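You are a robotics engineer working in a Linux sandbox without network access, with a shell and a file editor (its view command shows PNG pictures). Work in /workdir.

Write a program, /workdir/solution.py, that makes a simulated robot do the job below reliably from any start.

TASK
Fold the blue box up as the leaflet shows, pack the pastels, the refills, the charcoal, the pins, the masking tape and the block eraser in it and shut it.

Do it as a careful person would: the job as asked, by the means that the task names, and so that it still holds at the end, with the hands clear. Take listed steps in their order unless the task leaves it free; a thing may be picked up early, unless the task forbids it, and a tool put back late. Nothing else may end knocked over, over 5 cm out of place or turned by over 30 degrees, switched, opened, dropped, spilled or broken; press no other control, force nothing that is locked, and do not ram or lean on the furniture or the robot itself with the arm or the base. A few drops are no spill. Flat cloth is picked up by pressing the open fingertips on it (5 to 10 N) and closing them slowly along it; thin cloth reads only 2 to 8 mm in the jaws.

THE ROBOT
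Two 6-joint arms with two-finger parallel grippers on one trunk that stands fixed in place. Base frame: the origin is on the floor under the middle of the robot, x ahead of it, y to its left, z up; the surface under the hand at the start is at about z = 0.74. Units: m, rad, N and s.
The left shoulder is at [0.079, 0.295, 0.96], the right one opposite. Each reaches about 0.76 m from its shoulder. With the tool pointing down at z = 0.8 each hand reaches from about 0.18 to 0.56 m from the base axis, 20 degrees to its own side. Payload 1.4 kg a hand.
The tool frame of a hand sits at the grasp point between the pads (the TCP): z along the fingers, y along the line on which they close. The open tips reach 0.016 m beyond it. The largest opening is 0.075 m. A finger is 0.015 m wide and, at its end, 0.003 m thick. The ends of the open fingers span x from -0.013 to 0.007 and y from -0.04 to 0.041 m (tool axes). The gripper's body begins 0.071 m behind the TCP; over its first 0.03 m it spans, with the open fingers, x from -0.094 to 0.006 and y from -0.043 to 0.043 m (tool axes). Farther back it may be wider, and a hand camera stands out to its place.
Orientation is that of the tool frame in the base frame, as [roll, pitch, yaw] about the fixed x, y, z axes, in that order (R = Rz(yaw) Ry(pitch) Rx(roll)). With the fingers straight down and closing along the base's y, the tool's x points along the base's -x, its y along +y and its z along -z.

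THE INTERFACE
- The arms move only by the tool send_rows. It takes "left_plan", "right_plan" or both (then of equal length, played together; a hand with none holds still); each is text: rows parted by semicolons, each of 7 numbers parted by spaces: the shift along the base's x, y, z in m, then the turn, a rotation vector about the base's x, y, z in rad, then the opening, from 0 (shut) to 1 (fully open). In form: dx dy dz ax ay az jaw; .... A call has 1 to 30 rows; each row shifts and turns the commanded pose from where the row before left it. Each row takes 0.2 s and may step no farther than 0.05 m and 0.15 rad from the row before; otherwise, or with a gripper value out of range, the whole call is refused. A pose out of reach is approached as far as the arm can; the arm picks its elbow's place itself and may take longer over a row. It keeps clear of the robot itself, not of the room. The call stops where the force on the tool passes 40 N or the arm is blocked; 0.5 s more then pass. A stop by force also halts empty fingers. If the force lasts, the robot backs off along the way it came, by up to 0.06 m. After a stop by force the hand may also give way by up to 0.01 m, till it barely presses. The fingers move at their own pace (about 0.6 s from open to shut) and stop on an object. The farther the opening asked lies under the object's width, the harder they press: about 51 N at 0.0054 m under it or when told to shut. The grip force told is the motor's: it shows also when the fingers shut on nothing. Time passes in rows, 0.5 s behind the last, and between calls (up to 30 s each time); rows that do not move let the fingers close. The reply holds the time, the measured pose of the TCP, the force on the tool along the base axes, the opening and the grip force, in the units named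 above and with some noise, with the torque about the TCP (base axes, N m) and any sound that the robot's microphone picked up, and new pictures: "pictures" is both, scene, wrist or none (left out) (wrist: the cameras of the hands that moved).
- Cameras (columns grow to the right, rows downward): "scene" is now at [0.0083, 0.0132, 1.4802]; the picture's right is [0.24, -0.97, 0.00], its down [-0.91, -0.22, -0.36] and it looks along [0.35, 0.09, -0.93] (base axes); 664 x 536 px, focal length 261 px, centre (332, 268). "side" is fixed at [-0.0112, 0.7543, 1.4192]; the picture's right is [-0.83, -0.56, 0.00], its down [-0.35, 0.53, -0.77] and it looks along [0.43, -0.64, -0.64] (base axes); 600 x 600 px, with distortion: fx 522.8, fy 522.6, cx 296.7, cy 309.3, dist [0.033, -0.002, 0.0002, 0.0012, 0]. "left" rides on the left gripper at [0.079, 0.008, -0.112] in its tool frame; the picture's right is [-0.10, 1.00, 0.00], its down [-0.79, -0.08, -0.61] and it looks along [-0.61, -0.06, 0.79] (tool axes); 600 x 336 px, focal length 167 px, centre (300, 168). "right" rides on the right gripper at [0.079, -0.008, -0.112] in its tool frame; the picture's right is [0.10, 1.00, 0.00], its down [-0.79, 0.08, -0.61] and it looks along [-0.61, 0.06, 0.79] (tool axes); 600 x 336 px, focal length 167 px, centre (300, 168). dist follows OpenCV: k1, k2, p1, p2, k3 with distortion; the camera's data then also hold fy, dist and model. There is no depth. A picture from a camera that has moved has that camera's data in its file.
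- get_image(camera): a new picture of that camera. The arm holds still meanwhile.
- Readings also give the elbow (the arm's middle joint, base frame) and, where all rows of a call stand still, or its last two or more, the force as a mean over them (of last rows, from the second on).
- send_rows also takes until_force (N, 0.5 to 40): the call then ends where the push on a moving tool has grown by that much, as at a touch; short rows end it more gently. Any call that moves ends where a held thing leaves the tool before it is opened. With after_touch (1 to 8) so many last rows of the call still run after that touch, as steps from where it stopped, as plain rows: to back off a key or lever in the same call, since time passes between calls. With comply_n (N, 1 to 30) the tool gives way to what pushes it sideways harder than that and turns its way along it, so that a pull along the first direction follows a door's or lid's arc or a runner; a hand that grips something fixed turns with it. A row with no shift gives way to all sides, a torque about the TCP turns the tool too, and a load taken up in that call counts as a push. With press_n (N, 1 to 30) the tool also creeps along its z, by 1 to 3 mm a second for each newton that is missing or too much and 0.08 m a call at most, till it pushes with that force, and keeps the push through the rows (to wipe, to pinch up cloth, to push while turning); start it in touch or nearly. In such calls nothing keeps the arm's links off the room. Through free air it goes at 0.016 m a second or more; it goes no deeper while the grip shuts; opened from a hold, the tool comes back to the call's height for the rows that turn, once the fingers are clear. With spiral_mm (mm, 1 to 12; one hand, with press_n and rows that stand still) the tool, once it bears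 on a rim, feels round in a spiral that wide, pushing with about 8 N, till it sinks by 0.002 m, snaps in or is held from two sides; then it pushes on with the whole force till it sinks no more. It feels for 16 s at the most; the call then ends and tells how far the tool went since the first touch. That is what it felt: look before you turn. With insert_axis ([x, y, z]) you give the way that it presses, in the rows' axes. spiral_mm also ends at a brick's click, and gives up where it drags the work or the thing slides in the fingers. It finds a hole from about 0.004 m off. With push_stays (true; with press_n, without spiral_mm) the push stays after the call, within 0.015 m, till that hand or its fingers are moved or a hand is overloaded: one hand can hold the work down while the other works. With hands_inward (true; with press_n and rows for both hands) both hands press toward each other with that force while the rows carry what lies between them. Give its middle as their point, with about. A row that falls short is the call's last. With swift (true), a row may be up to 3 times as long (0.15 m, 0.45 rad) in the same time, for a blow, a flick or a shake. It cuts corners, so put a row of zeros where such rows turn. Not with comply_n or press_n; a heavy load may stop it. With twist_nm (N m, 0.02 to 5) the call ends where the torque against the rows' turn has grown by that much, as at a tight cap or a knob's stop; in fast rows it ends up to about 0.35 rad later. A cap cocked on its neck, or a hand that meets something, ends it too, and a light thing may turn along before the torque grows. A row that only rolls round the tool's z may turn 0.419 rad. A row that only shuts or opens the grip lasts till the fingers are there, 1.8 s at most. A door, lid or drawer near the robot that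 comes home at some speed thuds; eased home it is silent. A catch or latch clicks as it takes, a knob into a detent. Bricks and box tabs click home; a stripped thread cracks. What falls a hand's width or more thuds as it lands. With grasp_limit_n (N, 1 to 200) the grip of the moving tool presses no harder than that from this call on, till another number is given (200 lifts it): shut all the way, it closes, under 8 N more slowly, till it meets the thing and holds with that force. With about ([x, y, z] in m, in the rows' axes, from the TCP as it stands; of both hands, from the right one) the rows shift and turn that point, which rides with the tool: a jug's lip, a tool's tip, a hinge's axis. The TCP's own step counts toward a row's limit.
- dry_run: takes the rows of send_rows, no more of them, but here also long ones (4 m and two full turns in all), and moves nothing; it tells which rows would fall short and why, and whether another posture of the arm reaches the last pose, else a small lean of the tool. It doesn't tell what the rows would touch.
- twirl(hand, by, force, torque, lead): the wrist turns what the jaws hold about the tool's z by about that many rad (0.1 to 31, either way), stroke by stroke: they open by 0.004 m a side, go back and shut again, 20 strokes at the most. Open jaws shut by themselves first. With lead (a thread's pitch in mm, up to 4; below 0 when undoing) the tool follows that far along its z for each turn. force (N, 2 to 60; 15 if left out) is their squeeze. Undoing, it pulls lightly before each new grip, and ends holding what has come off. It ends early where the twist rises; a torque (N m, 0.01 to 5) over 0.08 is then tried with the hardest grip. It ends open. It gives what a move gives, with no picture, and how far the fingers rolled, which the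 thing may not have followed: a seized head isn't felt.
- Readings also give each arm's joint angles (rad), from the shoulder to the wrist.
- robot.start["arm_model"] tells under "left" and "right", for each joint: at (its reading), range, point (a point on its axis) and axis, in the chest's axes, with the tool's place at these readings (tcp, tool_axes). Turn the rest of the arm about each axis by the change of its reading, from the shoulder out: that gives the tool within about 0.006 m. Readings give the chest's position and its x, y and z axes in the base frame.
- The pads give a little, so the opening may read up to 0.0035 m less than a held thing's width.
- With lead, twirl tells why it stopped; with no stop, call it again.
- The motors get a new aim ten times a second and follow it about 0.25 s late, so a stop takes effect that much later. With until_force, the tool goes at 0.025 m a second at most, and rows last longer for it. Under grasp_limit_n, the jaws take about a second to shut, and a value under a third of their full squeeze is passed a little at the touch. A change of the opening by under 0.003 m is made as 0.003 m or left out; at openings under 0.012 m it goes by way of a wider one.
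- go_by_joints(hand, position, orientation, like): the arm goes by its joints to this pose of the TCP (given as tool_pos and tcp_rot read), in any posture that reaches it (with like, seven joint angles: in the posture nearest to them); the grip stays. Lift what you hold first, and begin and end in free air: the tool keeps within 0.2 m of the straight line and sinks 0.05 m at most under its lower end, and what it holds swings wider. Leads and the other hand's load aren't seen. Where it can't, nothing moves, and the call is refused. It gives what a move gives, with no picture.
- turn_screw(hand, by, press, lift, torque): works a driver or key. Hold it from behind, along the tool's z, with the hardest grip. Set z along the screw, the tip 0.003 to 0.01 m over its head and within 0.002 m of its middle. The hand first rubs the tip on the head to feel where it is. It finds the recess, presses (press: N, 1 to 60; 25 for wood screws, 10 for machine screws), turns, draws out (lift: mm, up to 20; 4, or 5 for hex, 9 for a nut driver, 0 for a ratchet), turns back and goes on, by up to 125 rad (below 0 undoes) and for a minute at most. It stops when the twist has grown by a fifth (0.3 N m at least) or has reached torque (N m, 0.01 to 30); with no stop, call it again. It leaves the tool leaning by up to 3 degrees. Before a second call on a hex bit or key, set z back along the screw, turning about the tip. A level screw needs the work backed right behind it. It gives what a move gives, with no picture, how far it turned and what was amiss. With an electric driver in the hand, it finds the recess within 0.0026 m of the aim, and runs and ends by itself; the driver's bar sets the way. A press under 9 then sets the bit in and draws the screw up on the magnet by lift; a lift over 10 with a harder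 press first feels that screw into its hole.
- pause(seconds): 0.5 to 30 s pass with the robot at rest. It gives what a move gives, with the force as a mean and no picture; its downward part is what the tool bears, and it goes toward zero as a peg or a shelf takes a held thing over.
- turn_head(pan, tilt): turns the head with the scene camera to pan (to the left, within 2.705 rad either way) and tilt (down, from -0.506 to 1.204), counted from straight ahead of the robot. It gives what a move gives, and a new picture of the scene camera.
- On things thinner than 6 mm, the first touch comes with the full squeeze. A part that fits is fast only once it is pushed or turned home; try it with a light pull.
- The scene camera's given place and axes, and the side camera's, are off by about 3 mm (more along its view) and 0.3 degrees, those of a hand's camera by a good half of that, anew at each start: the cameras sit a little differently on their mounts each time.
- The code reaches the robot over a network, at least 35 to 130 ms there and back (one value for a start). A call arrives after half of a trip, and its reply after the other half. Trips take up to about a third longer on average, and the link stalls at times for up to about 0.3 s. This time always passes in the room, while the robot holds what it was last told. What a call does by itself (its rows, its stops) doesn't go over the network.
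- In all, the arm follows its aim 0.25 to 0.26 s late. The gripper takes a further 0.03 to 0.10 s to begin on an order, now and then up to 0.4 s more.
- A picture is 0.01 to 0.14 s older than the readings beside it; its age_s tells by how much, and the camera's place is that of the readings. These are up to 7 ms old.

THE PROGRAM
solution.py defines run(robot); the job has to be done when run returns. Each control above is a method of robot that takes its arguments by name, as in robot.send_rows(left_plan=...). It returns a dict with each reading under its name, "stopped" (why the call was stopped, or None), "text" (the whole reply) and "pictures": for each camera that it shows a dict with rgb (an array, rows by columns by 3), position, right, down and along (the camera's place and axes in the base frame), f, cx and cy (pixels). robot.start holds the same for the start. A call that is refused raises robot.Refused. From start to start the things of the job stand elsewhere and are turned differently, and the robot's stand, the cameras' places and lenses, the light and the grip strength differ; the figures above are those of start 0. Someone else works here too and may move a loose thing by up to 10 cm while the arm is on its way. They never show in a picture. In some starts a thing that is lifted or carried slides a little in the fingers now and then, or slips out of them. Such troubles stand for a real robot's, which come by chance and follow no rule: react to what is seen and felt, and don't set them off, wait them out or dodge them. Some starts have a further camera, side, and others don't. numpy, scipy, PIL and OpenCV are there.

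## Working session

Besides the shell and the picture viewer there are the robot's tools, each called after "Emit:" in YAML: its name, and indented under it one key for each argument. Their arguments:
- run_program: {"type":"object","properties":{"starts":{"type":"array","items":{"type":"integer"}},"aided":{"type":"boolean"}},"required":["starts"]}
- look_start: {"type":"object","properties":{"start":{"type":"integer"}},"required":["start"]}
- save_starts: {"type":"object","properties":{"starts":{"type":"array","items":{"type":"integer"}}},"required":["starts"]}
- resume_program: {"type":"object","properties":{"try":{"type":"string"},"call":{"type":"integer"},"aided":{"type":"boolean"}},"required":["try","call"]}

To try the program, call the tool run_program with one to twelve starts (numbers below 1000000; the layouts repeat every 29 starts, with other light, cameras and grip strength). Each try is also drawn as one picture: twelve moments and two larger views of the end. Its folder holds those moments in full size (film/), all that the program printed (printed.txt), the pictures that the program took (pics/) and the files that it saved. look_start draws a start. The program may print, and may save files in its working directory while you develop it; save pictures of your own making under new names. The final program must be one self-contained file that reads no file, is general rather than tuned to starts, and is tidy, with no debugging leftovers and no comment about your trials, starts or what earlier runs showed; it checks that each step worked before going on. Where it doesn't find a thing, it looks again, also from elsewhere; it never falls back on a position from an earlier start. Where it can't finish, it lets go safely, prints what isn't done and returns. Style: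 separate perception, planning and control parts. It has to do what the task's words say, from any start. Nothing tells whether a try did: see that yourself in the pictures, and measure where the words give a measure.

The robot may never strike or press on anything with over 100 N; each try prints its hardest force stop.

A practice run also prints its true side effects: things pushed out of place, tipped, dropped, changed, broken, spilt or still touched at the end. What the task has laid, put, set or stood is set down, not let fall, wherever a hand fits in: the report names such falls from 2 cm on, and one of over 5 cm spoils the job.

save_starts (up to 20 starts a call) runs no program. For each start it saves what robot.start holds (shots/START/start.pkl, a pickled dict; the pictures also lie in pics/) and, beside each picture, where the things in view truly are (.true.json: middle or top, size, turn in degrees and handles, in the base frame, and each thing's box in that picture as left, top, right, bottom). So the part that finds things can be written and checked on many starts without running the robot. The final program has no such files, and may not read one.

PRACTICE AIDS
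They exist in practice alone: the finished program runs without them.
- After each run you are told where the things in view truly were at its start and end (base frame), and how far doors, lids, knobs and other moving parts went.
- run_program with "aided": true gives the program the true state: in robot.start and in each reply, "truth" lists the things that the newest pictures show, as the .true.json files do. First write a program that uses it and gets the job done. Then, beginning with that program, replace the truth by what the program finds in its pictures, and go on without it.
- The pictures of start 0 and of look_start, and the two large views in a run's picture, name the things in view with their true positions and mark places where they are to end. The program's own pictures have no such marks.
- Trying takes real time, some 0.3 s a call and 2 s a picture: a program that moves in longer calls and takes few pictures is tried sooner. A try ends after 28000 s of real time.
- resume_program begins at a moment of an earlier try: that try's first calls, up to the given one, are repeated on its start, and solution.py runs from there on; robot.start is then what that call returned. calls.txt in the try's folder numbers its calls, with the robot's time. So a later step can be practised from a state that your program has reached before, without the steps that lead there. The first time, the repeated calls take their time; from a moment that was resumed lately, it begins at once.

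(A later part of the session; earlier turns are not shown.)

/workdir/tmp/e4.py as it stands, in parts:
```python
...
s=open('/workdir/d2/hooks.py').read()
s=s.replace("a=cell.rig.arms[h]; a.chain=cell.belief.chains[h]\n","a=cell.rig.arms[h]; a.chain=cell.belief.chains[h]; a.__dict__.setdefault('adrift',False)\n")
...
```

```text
truly, at the start (base frame, m): blue box middle [0.463, -0.062, 0.741], turned 42.0 degrees; pastels middle [0.514, 0.29, 0.753], turned 92.0 degrees; blue box inside top [0.462, -0.06, 0.743], turned 42.0 degrees; refills middle [0.359, -0.353, 0.753], turned 174.0 degrees; charcoal middle [0.429, 0.293, 0.753], turned 82.0 degrees; pins middle [0.344, -0.437, 0.753], turned 164.0 degrees; masking tape middle [0.344, 0.295, 0.754], turned 91.0 degrees; block eraser middle [0.329, -0.52, 0.753], turned 173.0 degrees; blue box left side middle [0.373, -0.141, 0.741], turned to 0.0 degrees (shut 90.0, open 0.0); blue box left front ear middle [0.44, -0.216, 0.741], turned to -0.0 degrees (shut 90.0, open 0.0); blue box left lid wing middle [0.253, 0.01, 0.741], turned to 0.0 degrees (shut 90.0, open 0.0); blue box left back ear middle [0.309, -0.069, 0.741], turned to 0.0 degrees (shut 90.0, open 0.0); blue box lid middle [0.337, 0.081, 0.741], turned to -0.0 degrees (shut 90.0, open 0.0); blue box lid flap middle [0.279, 0.147, 0.741], turned to 0.0 degrees (shut 90.0, open 0.0); blue box back wall middle [0.398, 0.011, 0.741], turned to -0.0 degrees (shut 90.0, open 0.0); blue box front wall middle [0.528, -0.135, 0.741], turned to -0.0 degrees (shut 90.0, open 0.0)
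truly, at the end (base frame, m): blue box middle [0.391, -0.122, 0.741], turned 12.0 degrees; pastels middle [0.338, -0.109, 0.751], turned 11.0 degrees; blue box inside top [0.39, -0.121, 0.743], turned 12.0 degrees; refills middle [0.435, -0.129, 0.751], turned -169.0 degrees; charcoal middle [0.355, -0.157, 0.751], turned 12.0 degrees; pins middle [0.44, -0.084, 0.751], turned 174.0 degrees; masking tape middle [0.394, -0.076, 0.752], turned 107.0 degrees; block eraser middle [0.441, -0.157, 0.751], turned 13.0 degrees; cork pad middle [0.344, -0.436, 0.742], turned 170.0 degrees; felt pad middle [0.43, 0.303, 0.742], turned 89.0 degrees; blue box left front ear middle [0.339, -0.206, 0.765], turned to 89.6 degrees (shut 90.0, open 0.0); blue box wall top middle [0.405, -0.192, 0.788], turned to 94.0 degrees (shut 90.0, open 0.0); blue box front wall middle [0.406, -0.195, 0.765], turned to 89.5 degrees (shut 90.0, open 0.0); blue box inner wall middle [0.404, -0.189, 0.765], turned to 86.4 degrees (shut 90.0, open 0.0); blue box lid flap middle [0.403, -0.184, 0.768], turned to 85.2 degrees (shut 90.0, open 0.0); blue box left side middle [0.296, -0.142, 0.765], turned to 89.7 degrees (shut 90.0, open 0.0)
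truly, parts that move: blue box left side turns from 90 (shut) to 0 (open) degrees: 0 at the start, 0 to 147.2 on the way, 89.7 at the end; blue box left front ear turns from 90 (shut) to 0 (open) degrees: -0 at the start, -26.4 to 145.8 on the way, 89.6 at the end; blue box left lid wing turns from 90 (shut) to 0 (open) degrees: 0 at the start, 0 to 153.3 on the way, 89 at the end; blue box left back ear turns from 90 (shut) to 0 (open) degrees: 0 at the start, -26.8 to 157.3 on the way, 89.7 at the end; blue box lid turns from 90 (shut) to 0 (open) degrees: -0 at the start, -1 to 94.8 on the way, 93.1 at the end; blue box lid flap turns from 90 (shut) to 0 (open) degrees: 0 at the start, 0 to 144 on the way, 85.2 at the end; blue box back wall turns from 90 (shut) to 0 (open) degrees: -0 at the start, -0.8 to 90.6 on the way, 87.5 at the end; blue box front wall turns from 90 (shut) to 0 (open) degrees: -0 at the start, -0.4 to 90.5 on the way, 89.5 at the end
The box is packed and shut.

start 350: the program ran to its end; ended at 1706 s after 807 calls; force stops 1, the hardest at 46 N; side effects: none; picture: runs/140_start350/film.png
truly, at the start (base frame, m): blue box middle [0.443, -0.15, 0.741], turned 36.0 degrees; pastels middle [0.52, 0.209, 0.753], turned 96.0 degrees; blue box inside top [0.442, -0.148, 0.743], turned 36.0 degrees; refills middle [0.479, -0.407, 0.753], turned -174.0 degrees; charcoal middle [0.435, 0.207, 0.753], turned 86.0 degrees; pins middle [0.481, -0.492, 0.753], turned 176.0 degrees; masking tape middle [0.35, 0.204, 0.754], turned 95.0 degrees; block eraser middle [0.484, -0.577, 0.753], turned -175.0 degrees; felt pad middle [0.435, 0.207, 0.742], turned 92.0 degrees; blue box lid flap middle [0.278, 0.075,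 0.741], turned to 0.0 degrees (shut 90.0, open 0.0); cork pad middle [0.481, -0.492, 0.742], turned -178.0 degrees; blue box right lid wing middle [0.417, 0.071, 0.741], turned to 0.0 degrees (shut 90.0, open 0.0); blue box left front ear middle [0.405, -0.301, 0.741], turned to -0.0 degrees (shut 90.0, open 0.0); blue box left side middle [0.346, -0.22, 0.741], turned to 0.0 degrees (shut 90.0, open 0.0); blue box lid middle [0.33, 0.004, 0.741], turned to -0.0 degrees (shut 90.0, open 0.0)
truly, at the end (base frame, m): blue box middle [0.372, -0.162, 0.741], turned 0.0 degrees; pastels middle [0.326, -0.14, 0.751], turned -1.0 degrees; blue box inside top [0.372, -0.16, 0.743], turned 0.0 degrees; refills middle [0.413, -0.175, 0.751], turned -178.0 degrees; charcoal middle [0.332, -0.192, 0.751], turned 0.0 degrees; pins middle [0.427, -0.135, 0.751], turned 176.0 degrees; masking tape middle [0.388, -0.121, 0.752], turned 91.0 degrees; block eraser middle [0.415, -0.198, 0.751], turned -177.0 degrees; blue box left front ear middle [0.304, -0.232, 0.765], turned to 89.6 degrees (shut 90.0, open 0.0); blue box wall top middle [0.371, -0.233, 0.789], turned to 88.0 degrees (shut 90.0, open 0.0); blue box front wall middle [0.371, -0.236, 0.765], turned to 89.4 degrees (shut 90.0, open 0.0); blue box lid flap middle [0.371, -0.224, 0.772], turned to 87.9 degrees (shut 90.0, open 0.0); blue box inner wall middle [0.371, -0.229, 0.766], turned to 91.1 degrees (shut 90.0, open 0.0); cork pad middle [0.481, -0.492, 0.742], turned -178.0 degrees; blue box left lid wing middle [0.28, -0.157, 0.772], turned to 89.5 degrees (shut 90.0, open 0.0); blue box right front ear middle [0.439, -0.233, 0.765], turned to 89.6 degrees (shut 90.0, open 0.0)
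truly, parts that move: blue box lid flap turns from 90 (shut) to 0 (open) degrees: 0 at the start, 0 to 138.2 on the way, 87.9 at the end; blue box right lid wing turns from 90 (shut) to 0 (open) degrees: 0 at the start, 0 to 152.3 on the way, 88.6 at the end; blue box left front ear turns from 90 (shut) to 0 (open) degrees: -0 at the start, -26.7 to 145 on the way, 89.6 at the end; blue box left side turns from 90 (shut) to 0 (open) degrees: 0 at the start, 0 to 147.5 on the way, 89.5 at the end; blue box lid turns from 90 (shut) to 0 (open) degrees: -0 at the start, -1.1 to 93.6 on the way, 91.5 at the end; blue box left back ear turns from 90 (shut) to 0 (open) degrees: 0 at the start, -27.2 to 156.7 on the way, 89.4 at the end; blue box wall top turns from 90 (shut) to 0 (open) degrees: -0 at the start, -0 to 89.5 on the way, 88 at the end; blue box inner wall turns from 90 (shut) to 0 (open) degrees: -0 at the start, -7.6 to 115 on the way, 91.1 at the end
The box is packed and shut.

start 351: the program ran to its end; ended at 1725 s after 758 calls; force stops 0; side effects: none; picture: runs/140_start351/film.png
truly, at the start (base frame, m): blue box middle [0.386, -0.085, 0.741], turned -24.0 degrees; pastels middle [0.402, 0.311, 0.753], turned -100.0 degrees; blue box inside top [0.387, -0.084, 0.743], turned -24.0 degrees; refills middle [0.38, -0.385, 0.753], turned -81.0 degrees; charcoal middle [0.484, 0.291, 0.753], turned -110.0 degrees; pins middle [0.465, -0.378, 0.753], turned -91.0 degrees; masking tape middle [0.567, 0.271, 0.754], turned -101.0 degrees; block eraser middle [0.55, -0.371, 0.753], turned -82.0 degrees; cork pad middle [0.465, -0.378, 0.742], turned -85.0 degrees; felt pad middle [0.484, 0.291, 0.742], turned -104.0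 degrees; blue box inner wall middle [0.325, -0.223, 0.741], turned to 0.0 degrees (shut 90.0, open 0.0); rocker button middle [0.53, -0.53, 0.748], turned -90.0 degrees; square button middle [0.53, -0.585, 0.748], turned -90.0 degrees; blue box wall top middle [0.336, -0.199, 0.741], turned to -0.0 degrees (shut 90.0, open 0.0); blue box left lid wing middle [0.364, 0.136, 0.741], turned to 0.0 degrees (shut 90.0, open 0.0); blue box front wall middle [0.347, -0.175, 0.741], turned to -0.0 degrees (shut 90.0, open 0.0)
truly, at the end (base frame, m): blue box middle [0.376, -0.074, 0.741], turned -2.0 degrees; pastels middle [0.328, -0.049, 0.751], turned -1.0 degrees; blue box inside top [0.376, -0.072, 0.743], turned -2.0 degrees; charcoal middle [0.335, -0.102, 0.751], turned -1.0 degrees; pins middle [0.434, -0.048, 0.751], turned -93.0 degrees; masking tape middle [0.391, -0.032, 0.752], turned -102.0 degrees; block eraser middle [0.417, -0.115, 0.751], turned 0.0 degrees; cork pad middle [0.465, -0.378, 0.742], turned -85.0 degrees; felt pad middle [0.484, 0.291, 0.742], turned -104.0 degrees; rocker button middle [0.53, -0.53, 0.748], turned -90.0 degrees; blue box left front ear middle [0.306, -0.142, 0.765], turned to 89.6 degrees (shut 90.0, open 0.0); blue box wall top middle [0.373, -0.145, 0.789], turned to 88.7 degrees (shut 90.0, open 0.0); square button middle [0.53, -0.585, 0.748], turned -90.0 degrees; blue box front wall middle [0.373, -0.148, 0.765], turned to 89.4 degrees (shut 90.0, open 0.0); blue box inner wall middle [0.374, -0.141, 0.766], turned to 90.4 degrees (shut 90.0, open 0.0); blue box lid flap middle [0.374, -0.136, 0.77], turned to 87.0 degrees (shut 90.0, open 0.0)
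truly, parts that move: blue box inner wall turns from 90 (shut) to 0 (open) degrees: 0 at the start, 0 to 112.9 on the way, 90.4 at the end; blue box wall top turns from 90 (shut) to 0 (open) degrees: -0 at the start, -2.1 to 93.7 on the way, 88.7 at the end; blue box left lid wing turns from 90 (shut) to 0 (open) degrees: 0 at the start, 0 to 149.7 on the way, 87.7 at the end; blue box front wall turns from 90 (shut) to 0 (open) degrees: -0 at the start, -0.1 to 90.5 on the way, 89.4 at the end; blue box right front ear turns from 90 (shut) to 0 (open) degrees: -0 at the start, -26.6 to 145.6 on the way, 89.6 at the end; blue box lid turns from 90 (shut) to 0 (open) degrees: 0 at the start, -0.6 to 94.1 on the way, 92.6 at the end; blue box back wall turns from 90 (shut) to 0 (open) degrees: -0 at the start, -3.7 to 90.6 on the way, 88.5 at the end; blue box left front ear turns from 90 (shut) to 0 (open) degrees: -0 at the start, -36.2 to 146 on the way, 89.6 at the end
The box is packed and shut.
```

```bash
cd /workdir; cmp solution.py solution_140.py && echo same; cat d2/pp.py | head -20; for s in 344 351; do ls runs/140_start$s/pics/*.png | tail -32 | xargs -n1 basename | tr '\n' ' '; echo; ls runs/140_start$s/film | tr '\n' ' '; echo; done
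```

```text
same
# pp.py run cam from to [cols] [crop]: sheet of a run's own pictures
import sys,glob,cv2,numpy as np,os
run,cam,a,b=sys.argv[1],sys.argv[2],int(sys.argv[3]),int(sys.argv[4]); cols=int(sys.argv[5]) if len(sys.argv)>5 else 4
crop=eval(sys.argv[6]) if len(sys.argv)>6 else None
ims=[]
for f in sorted(glob.glob('/workdir/runs/%s/pics/*.png'%run),key=lambda f:int(os.path.basename(f).split('_')[0])):
    n,c=os.path.basename(f)[:-4].split('_')
    if a<=int(n)<=b and (c==cam or cam=='hands' and c in('left','right')):
        im=cv2.imread(f)
        if c in('left','right'): im=im[::-1,::-1]
        if crop: im=im[crop[1]:crop[3],crop[0]:crop[2]]
        im=cv2.resize(im,(1400//cols,int(1400//cols*im.shape[0]/im.shape[1])),interpolation=cv2.INTER_AREA); cv2.putText(im,n+' '+c,(3,14),0,.45,(0,255,255),1); ims.append(im)
while len(ims)%cols: ims.append(ims[0]*0)
cv2.imwrite('/workdir/tmp/w.png',np.vstack([np.hstack(ims[i:i+cols]) for i in range(0,len(ims),cols)])); print(len(ims))
745_left.png 753_left.png 760_left.png 762_scene.png 763_scene.png 765_right.png 768_right.png 774_right.png 780_right.png 783_left.png 785_left.png 787_left.png 789_left.png 792_right.png 794_right.png 801_left.png 812_left.png 815_right.png 821_left.png 831_left.png 834_right.png 840_left.png 849_right.png 858_scene.png 859_scene.png 861_right.png 863_right.png 872_right.png 874_right.png 884_right.png 886_scene.png 887_scene.png 
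00_0s.png 01_81s.png 02_229s.png 03_455s.png 04_736s.png 05_1074s.png 06_1244s.png 07_1352s.png 08_1423s.png 09_1469s.png 10_1667s.png 11_1715s.png 
687_left.png 689_left.png 691_left.png 694_right.png 696_scene.png 697_scene.png 699_left.png 702_right.png 704_scene.png 705_scene.png 707_left.png 710_right.png 712_right.png 714_right.png 719_left.png 729_left.png 732_right.png 737_left.png 746_left.png 749_right.png 754_left.png 764_right.png 773_scene.png 774_scene.png 776_right.png 779_left.png 782_right.png 792_right.png 794_right.png 804_left.png 806_scene.png 807_scene.png 
00_0s.png 01_111s.png 02_298s.png 03_631s.png 04_845s.png 05_1048s.png 06_1254s.png 07_1311s.png 08_1379s.png 09_1482s.png 10_1660s.png 11_1725s.png 
```

View /workdir/runs/140_start344/film.png

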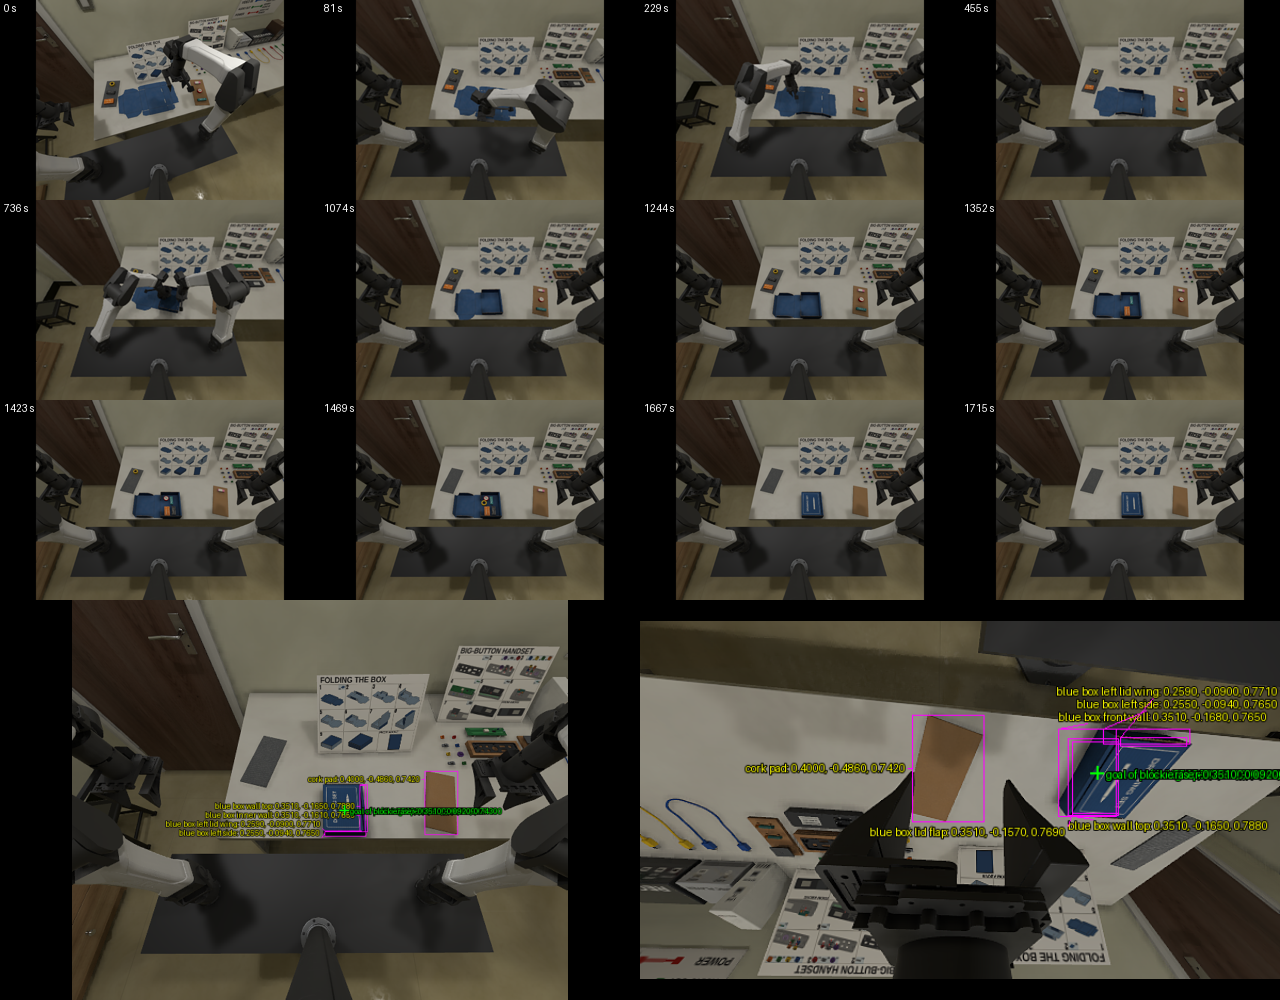

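```bash
cd /workdir; python3 - <<'E'
import cv2,numpy as np
rows=[[cv2.imread('runs/140_start%d/pics/%s.png'%(s,n))[::-1,::-1] for n in ns] for s,ns in ((344,('815_right','834_right')),(351,('732_right','749_right')))]
cv2.imwrite('tmp/w.png',np.vstack([np.hstack(r) for r in rows]))
E
```

```text
(no output)
```

View /workdir/tmp/w.png

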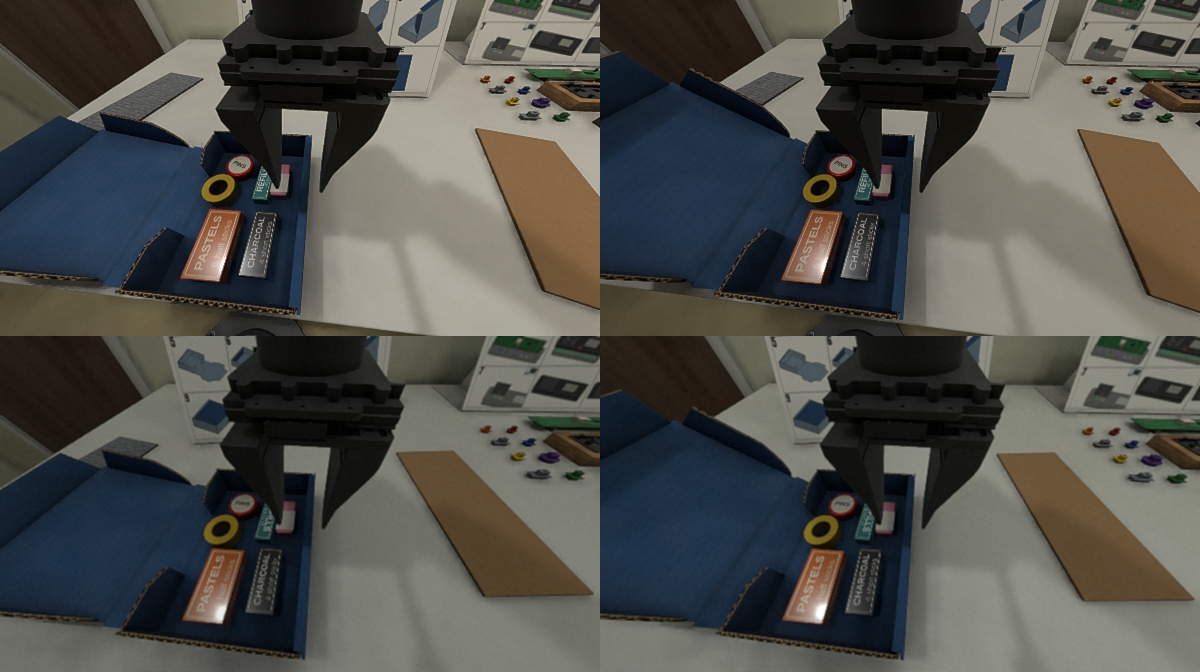

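Emit:
run_program:
  starts: [352,353,354,355,356,357,358,359,360,361,362,363]

```text
start 352: the program ran to its end; ended at 2171 s after 989 calls; force stops 2, the hardest at 52 N; side effects: none; picture: runs/141_start352/film.png
truly, at the start (base frame, m): blue box middle [0.455, -0.202, 0.741], turned -13.0 degrees; pastels middle [0.333, 0.23, 0.753], turned -92.0 degrees; blue box inside top [0.455, -0.2, 0.743], turned -13.0 degrees; refills middle [0.463, -0.474, 0.753], turned -85.0 degrees; charcoal middle [0.417, 0.222, 0.753], turned -102.0 degrees; pins middle [0.548, -0.472, 0.753], turned -95.0 degrees; masking tape middle [0.502, 0.214, 0.754], turned -93.0 degrees; block eraser middle [0.633, -0.47, 0.753], turned -86.0 degrees; blue box left lid wing middle [0.392, 0.011, 0.741], turned to 0.0 degrees (shut 90.0, open 0.0); blue box left back ear middle [0.36, -0.08, 0.741], turned to 0.0 degrees (shut 90.0, open 0.0); blue box left side middle [0.338, -0.175, 0.741], turned to 0.0 degrees (shut 90.0, open 0.0); felt pad middle [0.417, 0.222, 0.742], turned -96.0 degrees; blue box lid middle [0.498, -0.017, 0.741], turned to 0.0 degrees (shut 90.0, open 0.0); blue box lid flap middle [0.518, 0.069, 0.741], turned to 0.0 degrees (shut 90.0, open 0.0); blue box back wall middle [0.477, -0.107, 0.741], turned to -0.0 degrees (shut 90.0, open 0.0); blue box inner wall middle [0.421, -0.349, 0.741], turned to 0.0 degrees (shut 90.0, open 0.0)
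truly, at the end (base frame, m): blue box middle [0.388, -0.154, 0.741], turned 3.0 degrees; pastels middle [0.337, -0.134, 0.751], turned 4.0 degrees; blue box inside top [0.388, -0.153, 0.743], turned 3.0 degrees; refills middle [0.432, -0.164, 0.751], turned 5.0 degrees; charcoal middle [0.347, -0.184, 0.751], turned -177.0 degrees; pins middle [0.445, -0.119, 0.751], turned 179.0 degrees; masking tape middle [0.401, -0.103, 0.752], turned -88.0 degrees; block eraser middle [0.435, -0.189, 0.751], turned -173.0 degrees; blue box left front ear middle [0.324, -0.228, 0.766], turned to 89.6 degrees (shut 90.0, open 0.0); blue box wall top middle [0.392, -0.225, 0.789], turned to 76.9 degrees (shut 90.0, open 0.0); blue box front wall middle [0.392, -0.229, 0.765], turned to 89.6 degrees (shut 90.0, open 0.0); blue box inner wall middle [0.392, -0.221, 0.767], turned to 102.0 degrees (shut 90.0, open 0.0); felt pad middle [0.417, 0.234, 0.742], turned -91.0 degrees; blue box left side middle [0.292, -0.159, 0.765], turned to 88.9 degrees (shut 90.0, open 0.0); blue box right front ear middle [0.46, -0.222, 0.766], turned to 89.9 degrees (shut 90.0, open 0.0); cork pad middle [0.548, -0.472, 0.742], turned -89.0 degrees
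truly, parts that move: blue box left lid wing turns from 90 (shut) to 0 (open) degrees: 0 at the start, 0 to 158.3 on the way, 93.3 at the end; blue box left back ear turns from 90 (shut) to 0 (open) degrees: 0 at the start, -35.5 to 156.4 on the way, 90.4 at the end; blue box left side turns from 90 (shut) to 0 (open) degrees: 0 at the start, 0 to 150 on the way, 88.9 at the end; blue box lid turns from 90 (shut) to 0 (open) degrees: 0 at the start, -0.8 to 42.3 on the way, 21.8 at the end; blue box lid flap turns from 90 (shut) to 0 (open) degrees: 0 at the start, 0 to 144.6 on the way, 59.4 at the end; blue box back wall turns from 90 (shut) to 0 (open) degrees: -0 at the start, -0.7 to 91.3 on the way, 47.9 at the end; blue box inner wall turns from 90 (shut) to 0 (open) degrees: 0 at the start, -11.6 to 118 on the way, 102 at the end; blue box left front ear turns from 90 (shut) to 0 (open) degrees: -0 at the start, -35 to 146 on the way, 89.6 at the end
Not done: shut the lid; leave the pads in their places

start 353: the program ran to its end; ended at 1411 s after 665 calls; force stops 0; side effects: none; picture: runs/141_start353/film.png
truly, at the start (base frame, m): blue box middle [0.441, -0.107, 0.741], turned 6.0 degrees; pastels middle [0.598, 0.316, 0.753], turned 93.0 degrees; blue box inside top [0.441, -0.105, 0.743], turned 6.0 degrees; refills middle [0.484, -0.518, 0.753], turned 32.0 degrees; charcoal middle [0.513, 0.318, 0.753], turned 83.0 degrees; pins middle [0.444, -0.443, 0.753], turned 22.0 degrees; masking tape middle [0.428, 0.32, 0.754], turned 92.0 degrees; block eraser middle [0.404, -0.368, 0.753], turned 31.0 degrees; blue box left front ear middle [0.332, -0.219, 0.741], turned to -0.0 degrees (shut 90.0, open 0.0); blue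 box left side middle [0.321, -0.119, 0.741], turned to 0.0 degrees (shut 90.0, open 0.0); blue box front wall middle [0.451, -0.204, 0.741], turned to -0.0 degrees (shut 90.0, open 0.0); blue box wall top middle [0.454, -0.231, 0.741], turned to -0.0 degrees (shut 90.0, open 0.0); blue box inner wall middle [0.456, -0.257, 0.741], turned to 0.0 degrees (shut 90.0, open 0.0); blue box left back ear middle [0.312, -0.022, 0.741], turned to 0.0 degrees (shut 90.0, open 0.0); blue box back wall middle [0.431, -0.01, 0.741], turned to -0.0 degrees (shut 90.0, open 0.0); blue box right front ear middle [0.57, -0.194, 0.741], turned to -0.0 degrees (shut 90.0, open 0.0)
truly, at the end (base frame, m): blue box middle [0.364, -0.096, 0.741], turned -4.0 degrees; pastels middle [0.319, -0.068, 0.751], turned -4.0 degrees; blue box inside top [0.364, -0.094, 0.743], turned -4.0 degrees; refills middle [0.402, -0.114, 0.751], turned -5.0 degrees; charcoal middle [0.321, -0.123, 0.751], turned -5.0 degrees; pins middle [0.422, -0.073, 0.751], turned 18.0 degrees; masking tape middle [0.378, -0.055, 0.752], turned 87.0 degrees; block eraser middle [0.402, -0.143, 0.751], turned 172.0 degrees; cork pad middle [0.444, -0.443, 0.742], turned 28.0 degrees; blue box wall top middle [0.358, -0.167, 0.788], turned to 92.1 degrees (shut 90.0, open 0.0); blue box left front ear middle [0.291, -0.161, 0.765], turned to 89.6 degrees (shut 90.0, open 0.0); blue box front wall middle [0.358, -0.17, 0.765], turned to 89.4 degrees (shut 90.0, open 0.0); blue box inner wall middle [0.359, -0.163, 0.765], turned to 87.0 degrees (shut 90.0, open 0.0); blue box lid flap middle [0.359, -0.158, 0.769], turned to 86.7 degrees (shut 90.0, open 0.0); felt pad middle [0.513, 0.318, 0.742], turned 89.0 degrees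; blue box right front ear middle [0.426, -0.172, 0.765], turned to 89.6 degrees (shut 90.0, open 0.0)
truly, parts that move: blue box left front ear turns from 90 (shut) to 0 (open) degrees: -0 at the start, -25.8 to 145.4 on the way, 89.6 at the end; blue box left side turns from 90 (shut) to 0 (open) degrees: 0 at the start, 0 to 147.2 on the way, 89.7 at the end; blue box front wall turns from 90 (shut) to 0 (open) degrees: -0 at the start, -0.2 to 90.5 on the way, 89.4 at the end; blue box wall top turns from 90 (shut) to 0 (open) degrees: -0 at the start, -1.2 to 96.1 on the way, 92.1 at the end; blue box inner wall turns from 90 (shut) to 0 (open) degrees: 0 at the start, 0 to 120.1 on the way, 87 at the end; blue box left back ear turns from 90 (shut) to 0 (open) degrees: 0 at the start, -26.2 to 156.3 on the way, 89.4 at the end; blue box back wall turns from 90 (shut) to 0 (open) degrees: -0 at the start, -0.7 to 90.6 on the way, 87.4 at the end; blue box right front ear turns from 90 (shut) to 0 (open) degrees: -0 at the start, -25.2 to 145.4 on the way, 89.6 at the end
The box is packed and shut.

start 354: the program ran to its end; ended at 1667 s after 763 calls; force stops 1, the hardest at 40 N; side effects: none; picture: runs/141_start354/film.png
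truly, at the start (base frame, m): blue box middle [0.444, -0.031, 0.741], turned -11.0 degrees; pastels middle [0.505, 0.389, 0.753], turned 85.0 degrees; blue box inside top [0.444, -0.029, 0.743], turned -11.0 degrees; refills middle [0.486, -0.366, 0.753], turned 68.0 degrees; charcoal middle [0.421, 0.402, 0.753], turned 75.0 degrees; pins middle [0.41, -0.328, 0.753], turned 58.0 degrees; masking tape middle [0.337, 0.416, 0.754], turned 84.0 degrees; block eraser middle [0.333, -0.291, 0.753], turned 67.0 degrees; blue box left front ear middle [0.307, -0.106, 0.741], turned to -0.0 degrees (shut 90.0, open 0.0); blue box wall top middle [0.42, -0.153, 0.741], turned to -0.0 degrees (shut 90.0, open 0.0); blue box front wall middle [0.425, -0.127, 0.741], turned to -0.0 degrees (shut 90.0, open 0.0); blue box inner wall middle [0.415, -0.179, 0.741], turned to 0.0 degrees (shut 90.0, open 0.0); blue box left side middle [0.326, -0.008, 0.741], turned to 0.0 degrees (shut 90.0, open 0.0); blue box left back ear middle [0.344, 0.087, 0.741], turned to 0.0 degrees (shut 90.0, open 0.0); blue box left lid wing middle [0.372, 0.18, 0.741], turned to 0.0 degrees (shut 90.0, open 0.0); blue box lid middle [0.48, 0.156, 0.741], turned to 0.0 degrees (shut 90.0, open 0.0)
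truly, at the end (base frame, m): blue box middle [0.415, -0.074, 0.741], turned 16.0 degrees; pastels middle [0.365, -0.065, 0.751], turned 15.0 degrees; blue box inside top [0.414, -0.072, 0.743], turned 16.0 degrees; refills middle [0.455, -0.079, 0.751], turned 16.0 degrees; charcoal middle [0.382, -0.112, 0.751], turned -165.0 degrees; pins middle [0.465, -0.032, 0.751], turned 73.0 degrees; masking tape middle [0.418, -0.029, 0.752], turned 100.0 degrees; block eraser middle [0.468, -0.101, 0.751], turned -165.0 degrees; felt pad middle [0.421, 0.402, 0.742], turned 81.0 degrees; cork pad middle [0.409, -0.329, 0.742], turned 64.0 degrees; blue box left front ear middle [0.369, -0.16, 0.765], turned to 89.6 degrees (shut 90.0, open 0.0); blue box wall top middle [0.434, -0.142, 0.788], turned to 92.9 degrees (shut 90.0, open 0.0); rocker button middle [0.58, -0.43, 0.748], turned -90.0 degrees; square button middle [0.58, -0.485, 0.748], turned -90.0 degrees; blue box front wall middle [0.435, -0.146, 0.765], turned to 89.4 degrees (shut 90.0, open 0.0); blue box left side middle [0.322, -0.1, 0.765], turned to 89.7 degrees (shut 90.0, open 0.0)
truly, parts that move: blue box left front ear turns from 90 (shut) to 0 (open) degrees: -0 at the start, -52.4 to 146 on the way, 89.6 at the end; blue box wall top turns from 90 (shut) to 0 (open) degrees: -0 at the start, -4.6 to 97.6 on the way, 92.9 at the end; blue box front wall turns from 90 (shut) to 0 (open) degrees: -0 at the start, -0.2 to 90.5 on the way, 89.4 at the end; blue box inner wall turns from 90 (shut) to 0 (open) degrees: 0 at the start, 0 to 109.3 on the way, 86.2 at the end; blue box left side turns from 90 (shut) to 0 (open) degrees: 0 at the start, 0 to 154.6 on the way, 89.7 at the end; blue box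 left back ear turns from 90 (shut) to 0 (open) degrees: 0 at the start, -52.8 to 156.6 on the way, 89.4 at the end; blue box left lid wing turns from 90 (shut) to 0 (open) degrees: 0 at the start, 0 to 151.9 on the way, 87.9 at the end; blue box lid turns from 90 (shut) to 0 (open) degrees: 0 at the start, -0.4 to 95.1 on the way, 93.5 at the end
The box is packed and shut.

start 355: the program ran to its end; ended at 1630 s after 767 calls; force stops 0; side effects: none; picture: runs/141_start355/film.png
truly, at the start (base frame, m): blue box middle [0.463, -0.107, 0.741], turned 12.0 degrees; pastels middle [0.578, 0.291, 0.753], turned 76.0 degrees; blue box inside top [0.463, -0.106, 0.743], turned 12.0 degrees; refills middle [0.314, -0.414, 0.753], turned -84.0 degrees; charcoal middle [0.498, 0.317, 0.753], turned 66.0 degrees; pins middle [0.399, -0.411, 0.753], turned -94.0 degrees; masking tape middle [0.417, 0.343, 0.754], turned 75.0 degrees; block eraser middle [0.484, -0.408, 0.753], turned -85.0 degrees; blue box left front ear middle [0.366, -0.23, 0.741], turned to -0.0 degrees (shut 90.0, open 0.0); blue box left side middle [0.346, -0.132, 0.741], turned to 0.0 degrees (shut 90.0, open 0.0); blue box front wall middle [0.483, -0.203, 0.741], turned to -0.0 degrees (shut 90.0, open 0.0); blue box wall top middle [0.489, -0.229, 0.741], turned to -0.0 degrees (shut 90.0, open 0.0); blue box left back ear middle [0.326, -0.037, 0.741], turned to 0.0 degrees (shut 90.0, open 0.0); blue box inner wall middle [0.494, -0.255, 0.741], turned to 0.0 degrees (shut 90.0, open 0.0); blue box back wall middle [0.443, -0.012, 0.741], turned to -0.0 degrees (shut 90.0, open 0.0); cork pad middle [0.399, -0.411, 0.742], turned -88.0 degrees
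truly, at the end (base frame, m): blue box middle [0.355, -0.09, 0.741], turned -1.0 degrees; blue box inside top [0.355, -0.088, 0.743], turned -1.0 degrees; refills middle [0.393, -0.108, 0.751], turned -2.0 degrees; charcoal middle [0.313, -0.117, 0.751], turned 0.0 degrees; pins middle [0.413, -0.065, 0.751], turned -95.0 degrees; masking tape middle [0.368, -0.047, 0.752], turned 71.0 degrees; block eraser middle [0.397, -0.132, 0.751], turned 5.0 degrees; cork pad middle [0.399, -0.411, 0.742], turned -88.0 degrees; felt pad middle [0.498, 0.317, 0.742], turned 72.0 degrees; blue box wall top middle [0.353, -0.161, 0.788], turned to 90.6 degrees (shut 90.0, open 0.0); blue box left front ear middle [0.286, -0.159, 0.765], turned to 89.6 degrees (shut 90.0, open 0.0); blue box front wall middle [0.353, -0.164, 0.765], turned to 89.4 degrees (shut 90.0, open 0.0); blue box inner wall middle [0.353, -0.157, 0.765], turned to 88.5 degrees (shut 90.0, open 0.0); blue box lid flap middle [0.353, -0.153, 0.769], turned to 86.9 degrees (shut 90.0, open 0.0); blue box right front ear middle [0.42, -0.162, 0.765], turned to 89.6 degrees (shut 90.0, open 0.0); rocker button middle [0.58, -0.53, 0.748], turned -90.0 degrees
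truly, parts that move: blue box left front ear turns from 90 (shut) to 0 (open) degrees: -0 at the start, -35.6 to 146.9 on the way, 89.6 at the end; blue box left side turns from 90 (shut) to 0 (open) degrees: 0 at the start, 0 to 150.2 on the way, 89.7 at the end; blue box front wall turns from 90 (shut) to 0 (open) degrees: -0 at the start, -0.1 to 90.5 on the way, 89.4 at the end; blue box wall top turns from 90 (shut) to 0 (open) degrees: -0 at the start, -2.2 to 93.2 on the way, 90.6 at the end; blue box left back ear turns from 90 (shut) to 0 (open) degrees: 0 at the start, -36.1 to 156.5 on the way, 89.6 at the end; blue box inner wall turns from 90 (shut) to 0 (open) degrees: 0 at the start, -8.9 to 114 on the way, 88.5 at the end; blue box back wall turns from 90 (shut) to 0 (open) degrees: -0 at the start, -1 to 90.6 on the way, 87.3 at the end; blue box lid flap turns from 90 (shut) to 0 (open) degrees: 0 at the start, 0 to 144.1 on the way, 86.9 at the end
The box is packed and shut.

start 356: the program ran to its end; ended at 1371 s after 663 calls; force stops 0; side effects: none; picture: runs/141_start356/film.png
truly, at the start (base frame, m): blue box middle [0.389, -0.069, 0.741], turned -10.0 degrees; pastels middle [0.442, 0.316, 0.753], turned -68.0 degrees; blue box inside top [0.389, -0.067, 0.743], turned -10.0 degrees; refills middle [0.335, -0.362, 0.753], turned -89.0 degrees; charcoal middle [0.523, 0.342, 0.753], turned -78.0 degrees; pins middle [0.419, -0.366, 0.753], turned -99.0 degrees; masking tape middle [0.603, 0.368, 0.754], turned -69.0 degrees; block eraser middle [0.504, -0.37, 0.753], turned -90.0 degrees; blue box front wall middle [0.372, -0.165, 0.741], turned to -0.0 degrees (shut 90.0, open 0.0); blue box wall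 top middle [0.367, -0.192, 0.741], turned to -0.0 degrees (shut 90.0, open 0.0); blue box left lid wing middle [0.314, 0.14, 0.741], turned to 0.0 degrees (shut 90.0, open 0.0); blue box inner wall middle [0.363, -0.218, 0.741], turned to 0.0 degrees (shut 90.0, open 0.0); blue box lid middle [0.422, 0.118, 0.741], turned to 0.0 degrees (shut 90.0, open 0.0); blue box lid flap middle [0.437, 0.205, 0.741], turned to 0.0 degrees (shut 90.0, open 0.0); blue box left front ear middle [0.253, -0.147, 0.741], turned to -0.0 degrees (shut 90.0, open 0.0); blue box left back ear middle [0.287, 0.047, 0.741], turned to 0.0 degrees (shut 90.0, open 0.0)
truly, at the end (base frame, m): blue box middle [0.383, -0.079, 0.741], turned 7.0 degrees; pastels middle [0.332, -0.062, 0.751], turned 9.0 degrees; blue box inside top [0.383, -0.078, 0.743], turned 7.0 degrees; refills middle [0.425, -0.089, 0.751], turned -173.0 degrees; charcoal middle [0.345, -0.112, 0.751], turned 7.0 degrees; pins middle [0.437, -0.046, 0.751], turned -124.0 degrees; masking tape middle [0.392, -0.035, 0.752], turned -62.0 degrees; block eraser middle [0.43, -0.117, 0.751], turned 8.0 degrees; cork pad middle [0.419, -0.366, 0.742], turned -93.0 degrees; rocker button middle [0.53, -0.48, 0.748], turned -90.0 degrees; blue box left front ear middle [0.325, -0.158, 0.765], turned to 89.6 degrees (shut 90.0, open 0.0); square button middle [0.53, -0.535, 0.748], turned -90.0 degrees; felt pad middle [0.524, 0.345, 0.742], turned -73.0 degrees; blue box wall top middle [0.392, -0.15, 0.788], turned to 92.7 degrees (shut 90.0, open 0.0); blue box front wall middle [0.393, -0.153, 0.765], turned to 89.4 degrees (shut 90.0, open 0.0); blue box inner wall middle [0.392, -0.146, 0.765], turned to 86.4 degrees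 (shut 90.0, open 0.0)
truly, parts that move: blue box front wall turns from 90 (shut) to 0 (open) degrees: -0 at the start, -0.3 to 90.5 on the way, 89.4 at the end; blue box wall top turns from 90 (shut) to 0 (open) degrees: -0 at the start, -2.4 to 94.2 on the way, 92.7 at the end; blue box left lid wing turns from 90 (shut) to 0 (open) degrees: 0 at the start, 0 to 158.6 on the way, 92.1 at the end; blue box inner wall turns from 90 (shut) to 0 (open) degrees: 0 at the start, 0 to 116 on the way, 86.4 at the end; blue box lid turns from 90 (shut) to 0 (open) degrees: 0 at the start, -0.4 to 95.1 on the way, 92.6 at the end; blue box lid flap turns from 90 (shut) to 0 (open) degrees: 0 at the start, 0 to 145.2 on the way, 86.9 at the end; blue box left front ear turns from 90 (shut) to 0 (open) degrees: -0 at the start, -23.8 to 145.6 on the way, 89.6 at the end; blue box left back ear turns from 90 (shut) to 0 (open) degrees: 0 at the start, -24.2 to 156.6 on the way, 89.4 at the end
The box is packed and shut.

start 357: the program ran to its end; ended at 1795 s after 810 calls; force stops 0; side effects: none; picture: runs/141_start357/film.png
truly, at the start (base frame, m): blue box middle [0.511, 0.05, 0.741], turned 4.0 degrees; pastels middle [0.444, 0.44, 0.753], turned -86.0 degrees; blue box inside top [0.51, 0.052, 0.743], turned 4.0 degrees; refills middle [0.426, -0.267, 0.753], turned -82.0 degrees; charcoal middle [0.529, 0.44, 0.753], turned -96.0 degrees; pins middle [0.511, -0.261, 0.753], turned -92.0 degrees; masking tape middle [0.614, 0.439, 0.754], turned -87.0 degrees; block eraser middle [0.596, -0.255, 0.753], turned -83.0 degrees; blue box left front ear middle [0.398, -0.058, 0.741], turned to -0.0 degrees (shut 90.0, open 0.0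); blue box left side middle [0.391, 0.041, 0.741], turned to 0.0 degrees (shut 90.0, open 0.0); blue box left back ear middle [0.384, 0.138, 0.741], turned to 0.0 degrees (shut 90.0, open 0.0); blue box wall top middle [0.52, -0.074, 0.741], turned to -0.0 degrees (shut 90.0, open 0.0); blue box front wall middle [0.518, -0.047, 0.741], turned to -0.0 degrees (shut 90.0, open 0.0); blue box inner wall middle [0.521, -0.101, 0.741], turned to 0.0 degrees (shut 90.0, open 0.0); blue box left lid wing middle [0.387, 0.235, 0.741], turned to 0.0 degrees (shut 90.0, open 0.0); cork pad middle [0.511, -0.261, 0.742], turned -86.0 degrees
truly, at the end (base frame, m): blue box middle [0.376, -0.028, 0.741], turned -7.0 degrees; pastels middle [0.332, -0.002, 0.751], turned -6.0 degrees; blue box inside top [0.376, -0.026, 0.743], turned -7.0 degrees; refills middle [0.415, -0.048, 0.751], turned -8.0 degrees; charcoal middle [0.331, -0.051, 0.751], turned -7.0 degrees; masking tape middle [0.399, 0.013, 0.752], turned -95.0 degrees; block eraser middle [0.413, -0.071, 0.751], turned -5.0 degrees; felt pad middle [0.529, 0.44, 0.742], turned -90.0 degrees; cork pad middle [0.511, -0.261, 0.742], turned -86.0 degrees; blue box wall top middle [0.367, -0.098, 0.789], turned to 88.1 degrees (shut 90.0, open 0.0); blue box left front ear middle [0.3, -0.09, 0.765], turned to 89.6 degrees (shut 90.0, open 0.0); blue box front wall middle [0.367, -0.102, 0.765], turned to 89.4 degrees (shut 90.0, open 0.0); blue box inner wall middle [0.368, -0.095, 0.766], turned to 91.0 degrees (shut 90.0, open 0.0); blue box lid flap middle [0.368, -0.09, 0.768], turned to 86.6 degrees (shut 90.0, open 0.0)
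truly, parts that move: blue box left front ear turns from 90 (shut) to 0 (open) degrees: -0 at the start, -45.9 to 146.1 on the way, 89.6 at the end; blue box left side turns from 90 (shut) to 0 (open) degrees: 0 at the start, 0 to 153 on the way, 89.7 at the end; blue box left back ear turns from 90 (shut) to 0 (open) degrees: 0 at the start, -46.3 to 156.5 on the way, 89.4 at the end; blue box wall top turns from 90 (shut) to 0 (open) degrees: -0 at the start, -1.9 to 89.9 on the way, 88.1 at the end; blue box front wall turns from 90 (shut) to 0 (open) degrees: -0 at the start, -0.3 to 90.5 on the way, 89.4 at the end; blue box inner wall turns from 90 (shut) to 0 (open) degrees: 0 at the start, -0.1 to 113.1 on the way, 91 at the end; blue box left lid wing turns from 90 (shut) to 0 (open) degrees: 0 at the start, 0 to 149.7 on the way, 87.7 at the end; blue box lid flap turns from 90 (shut) to 0 (open) degrees: 0 at the start, 0 to 145.7 on the way, 86.6 at the end
The box is packed and shut.

start 358: the program ran to its end; ended at 1897 s after 847 calls; force stops 0; side effects: none; picture: runs/141_start358/film.png
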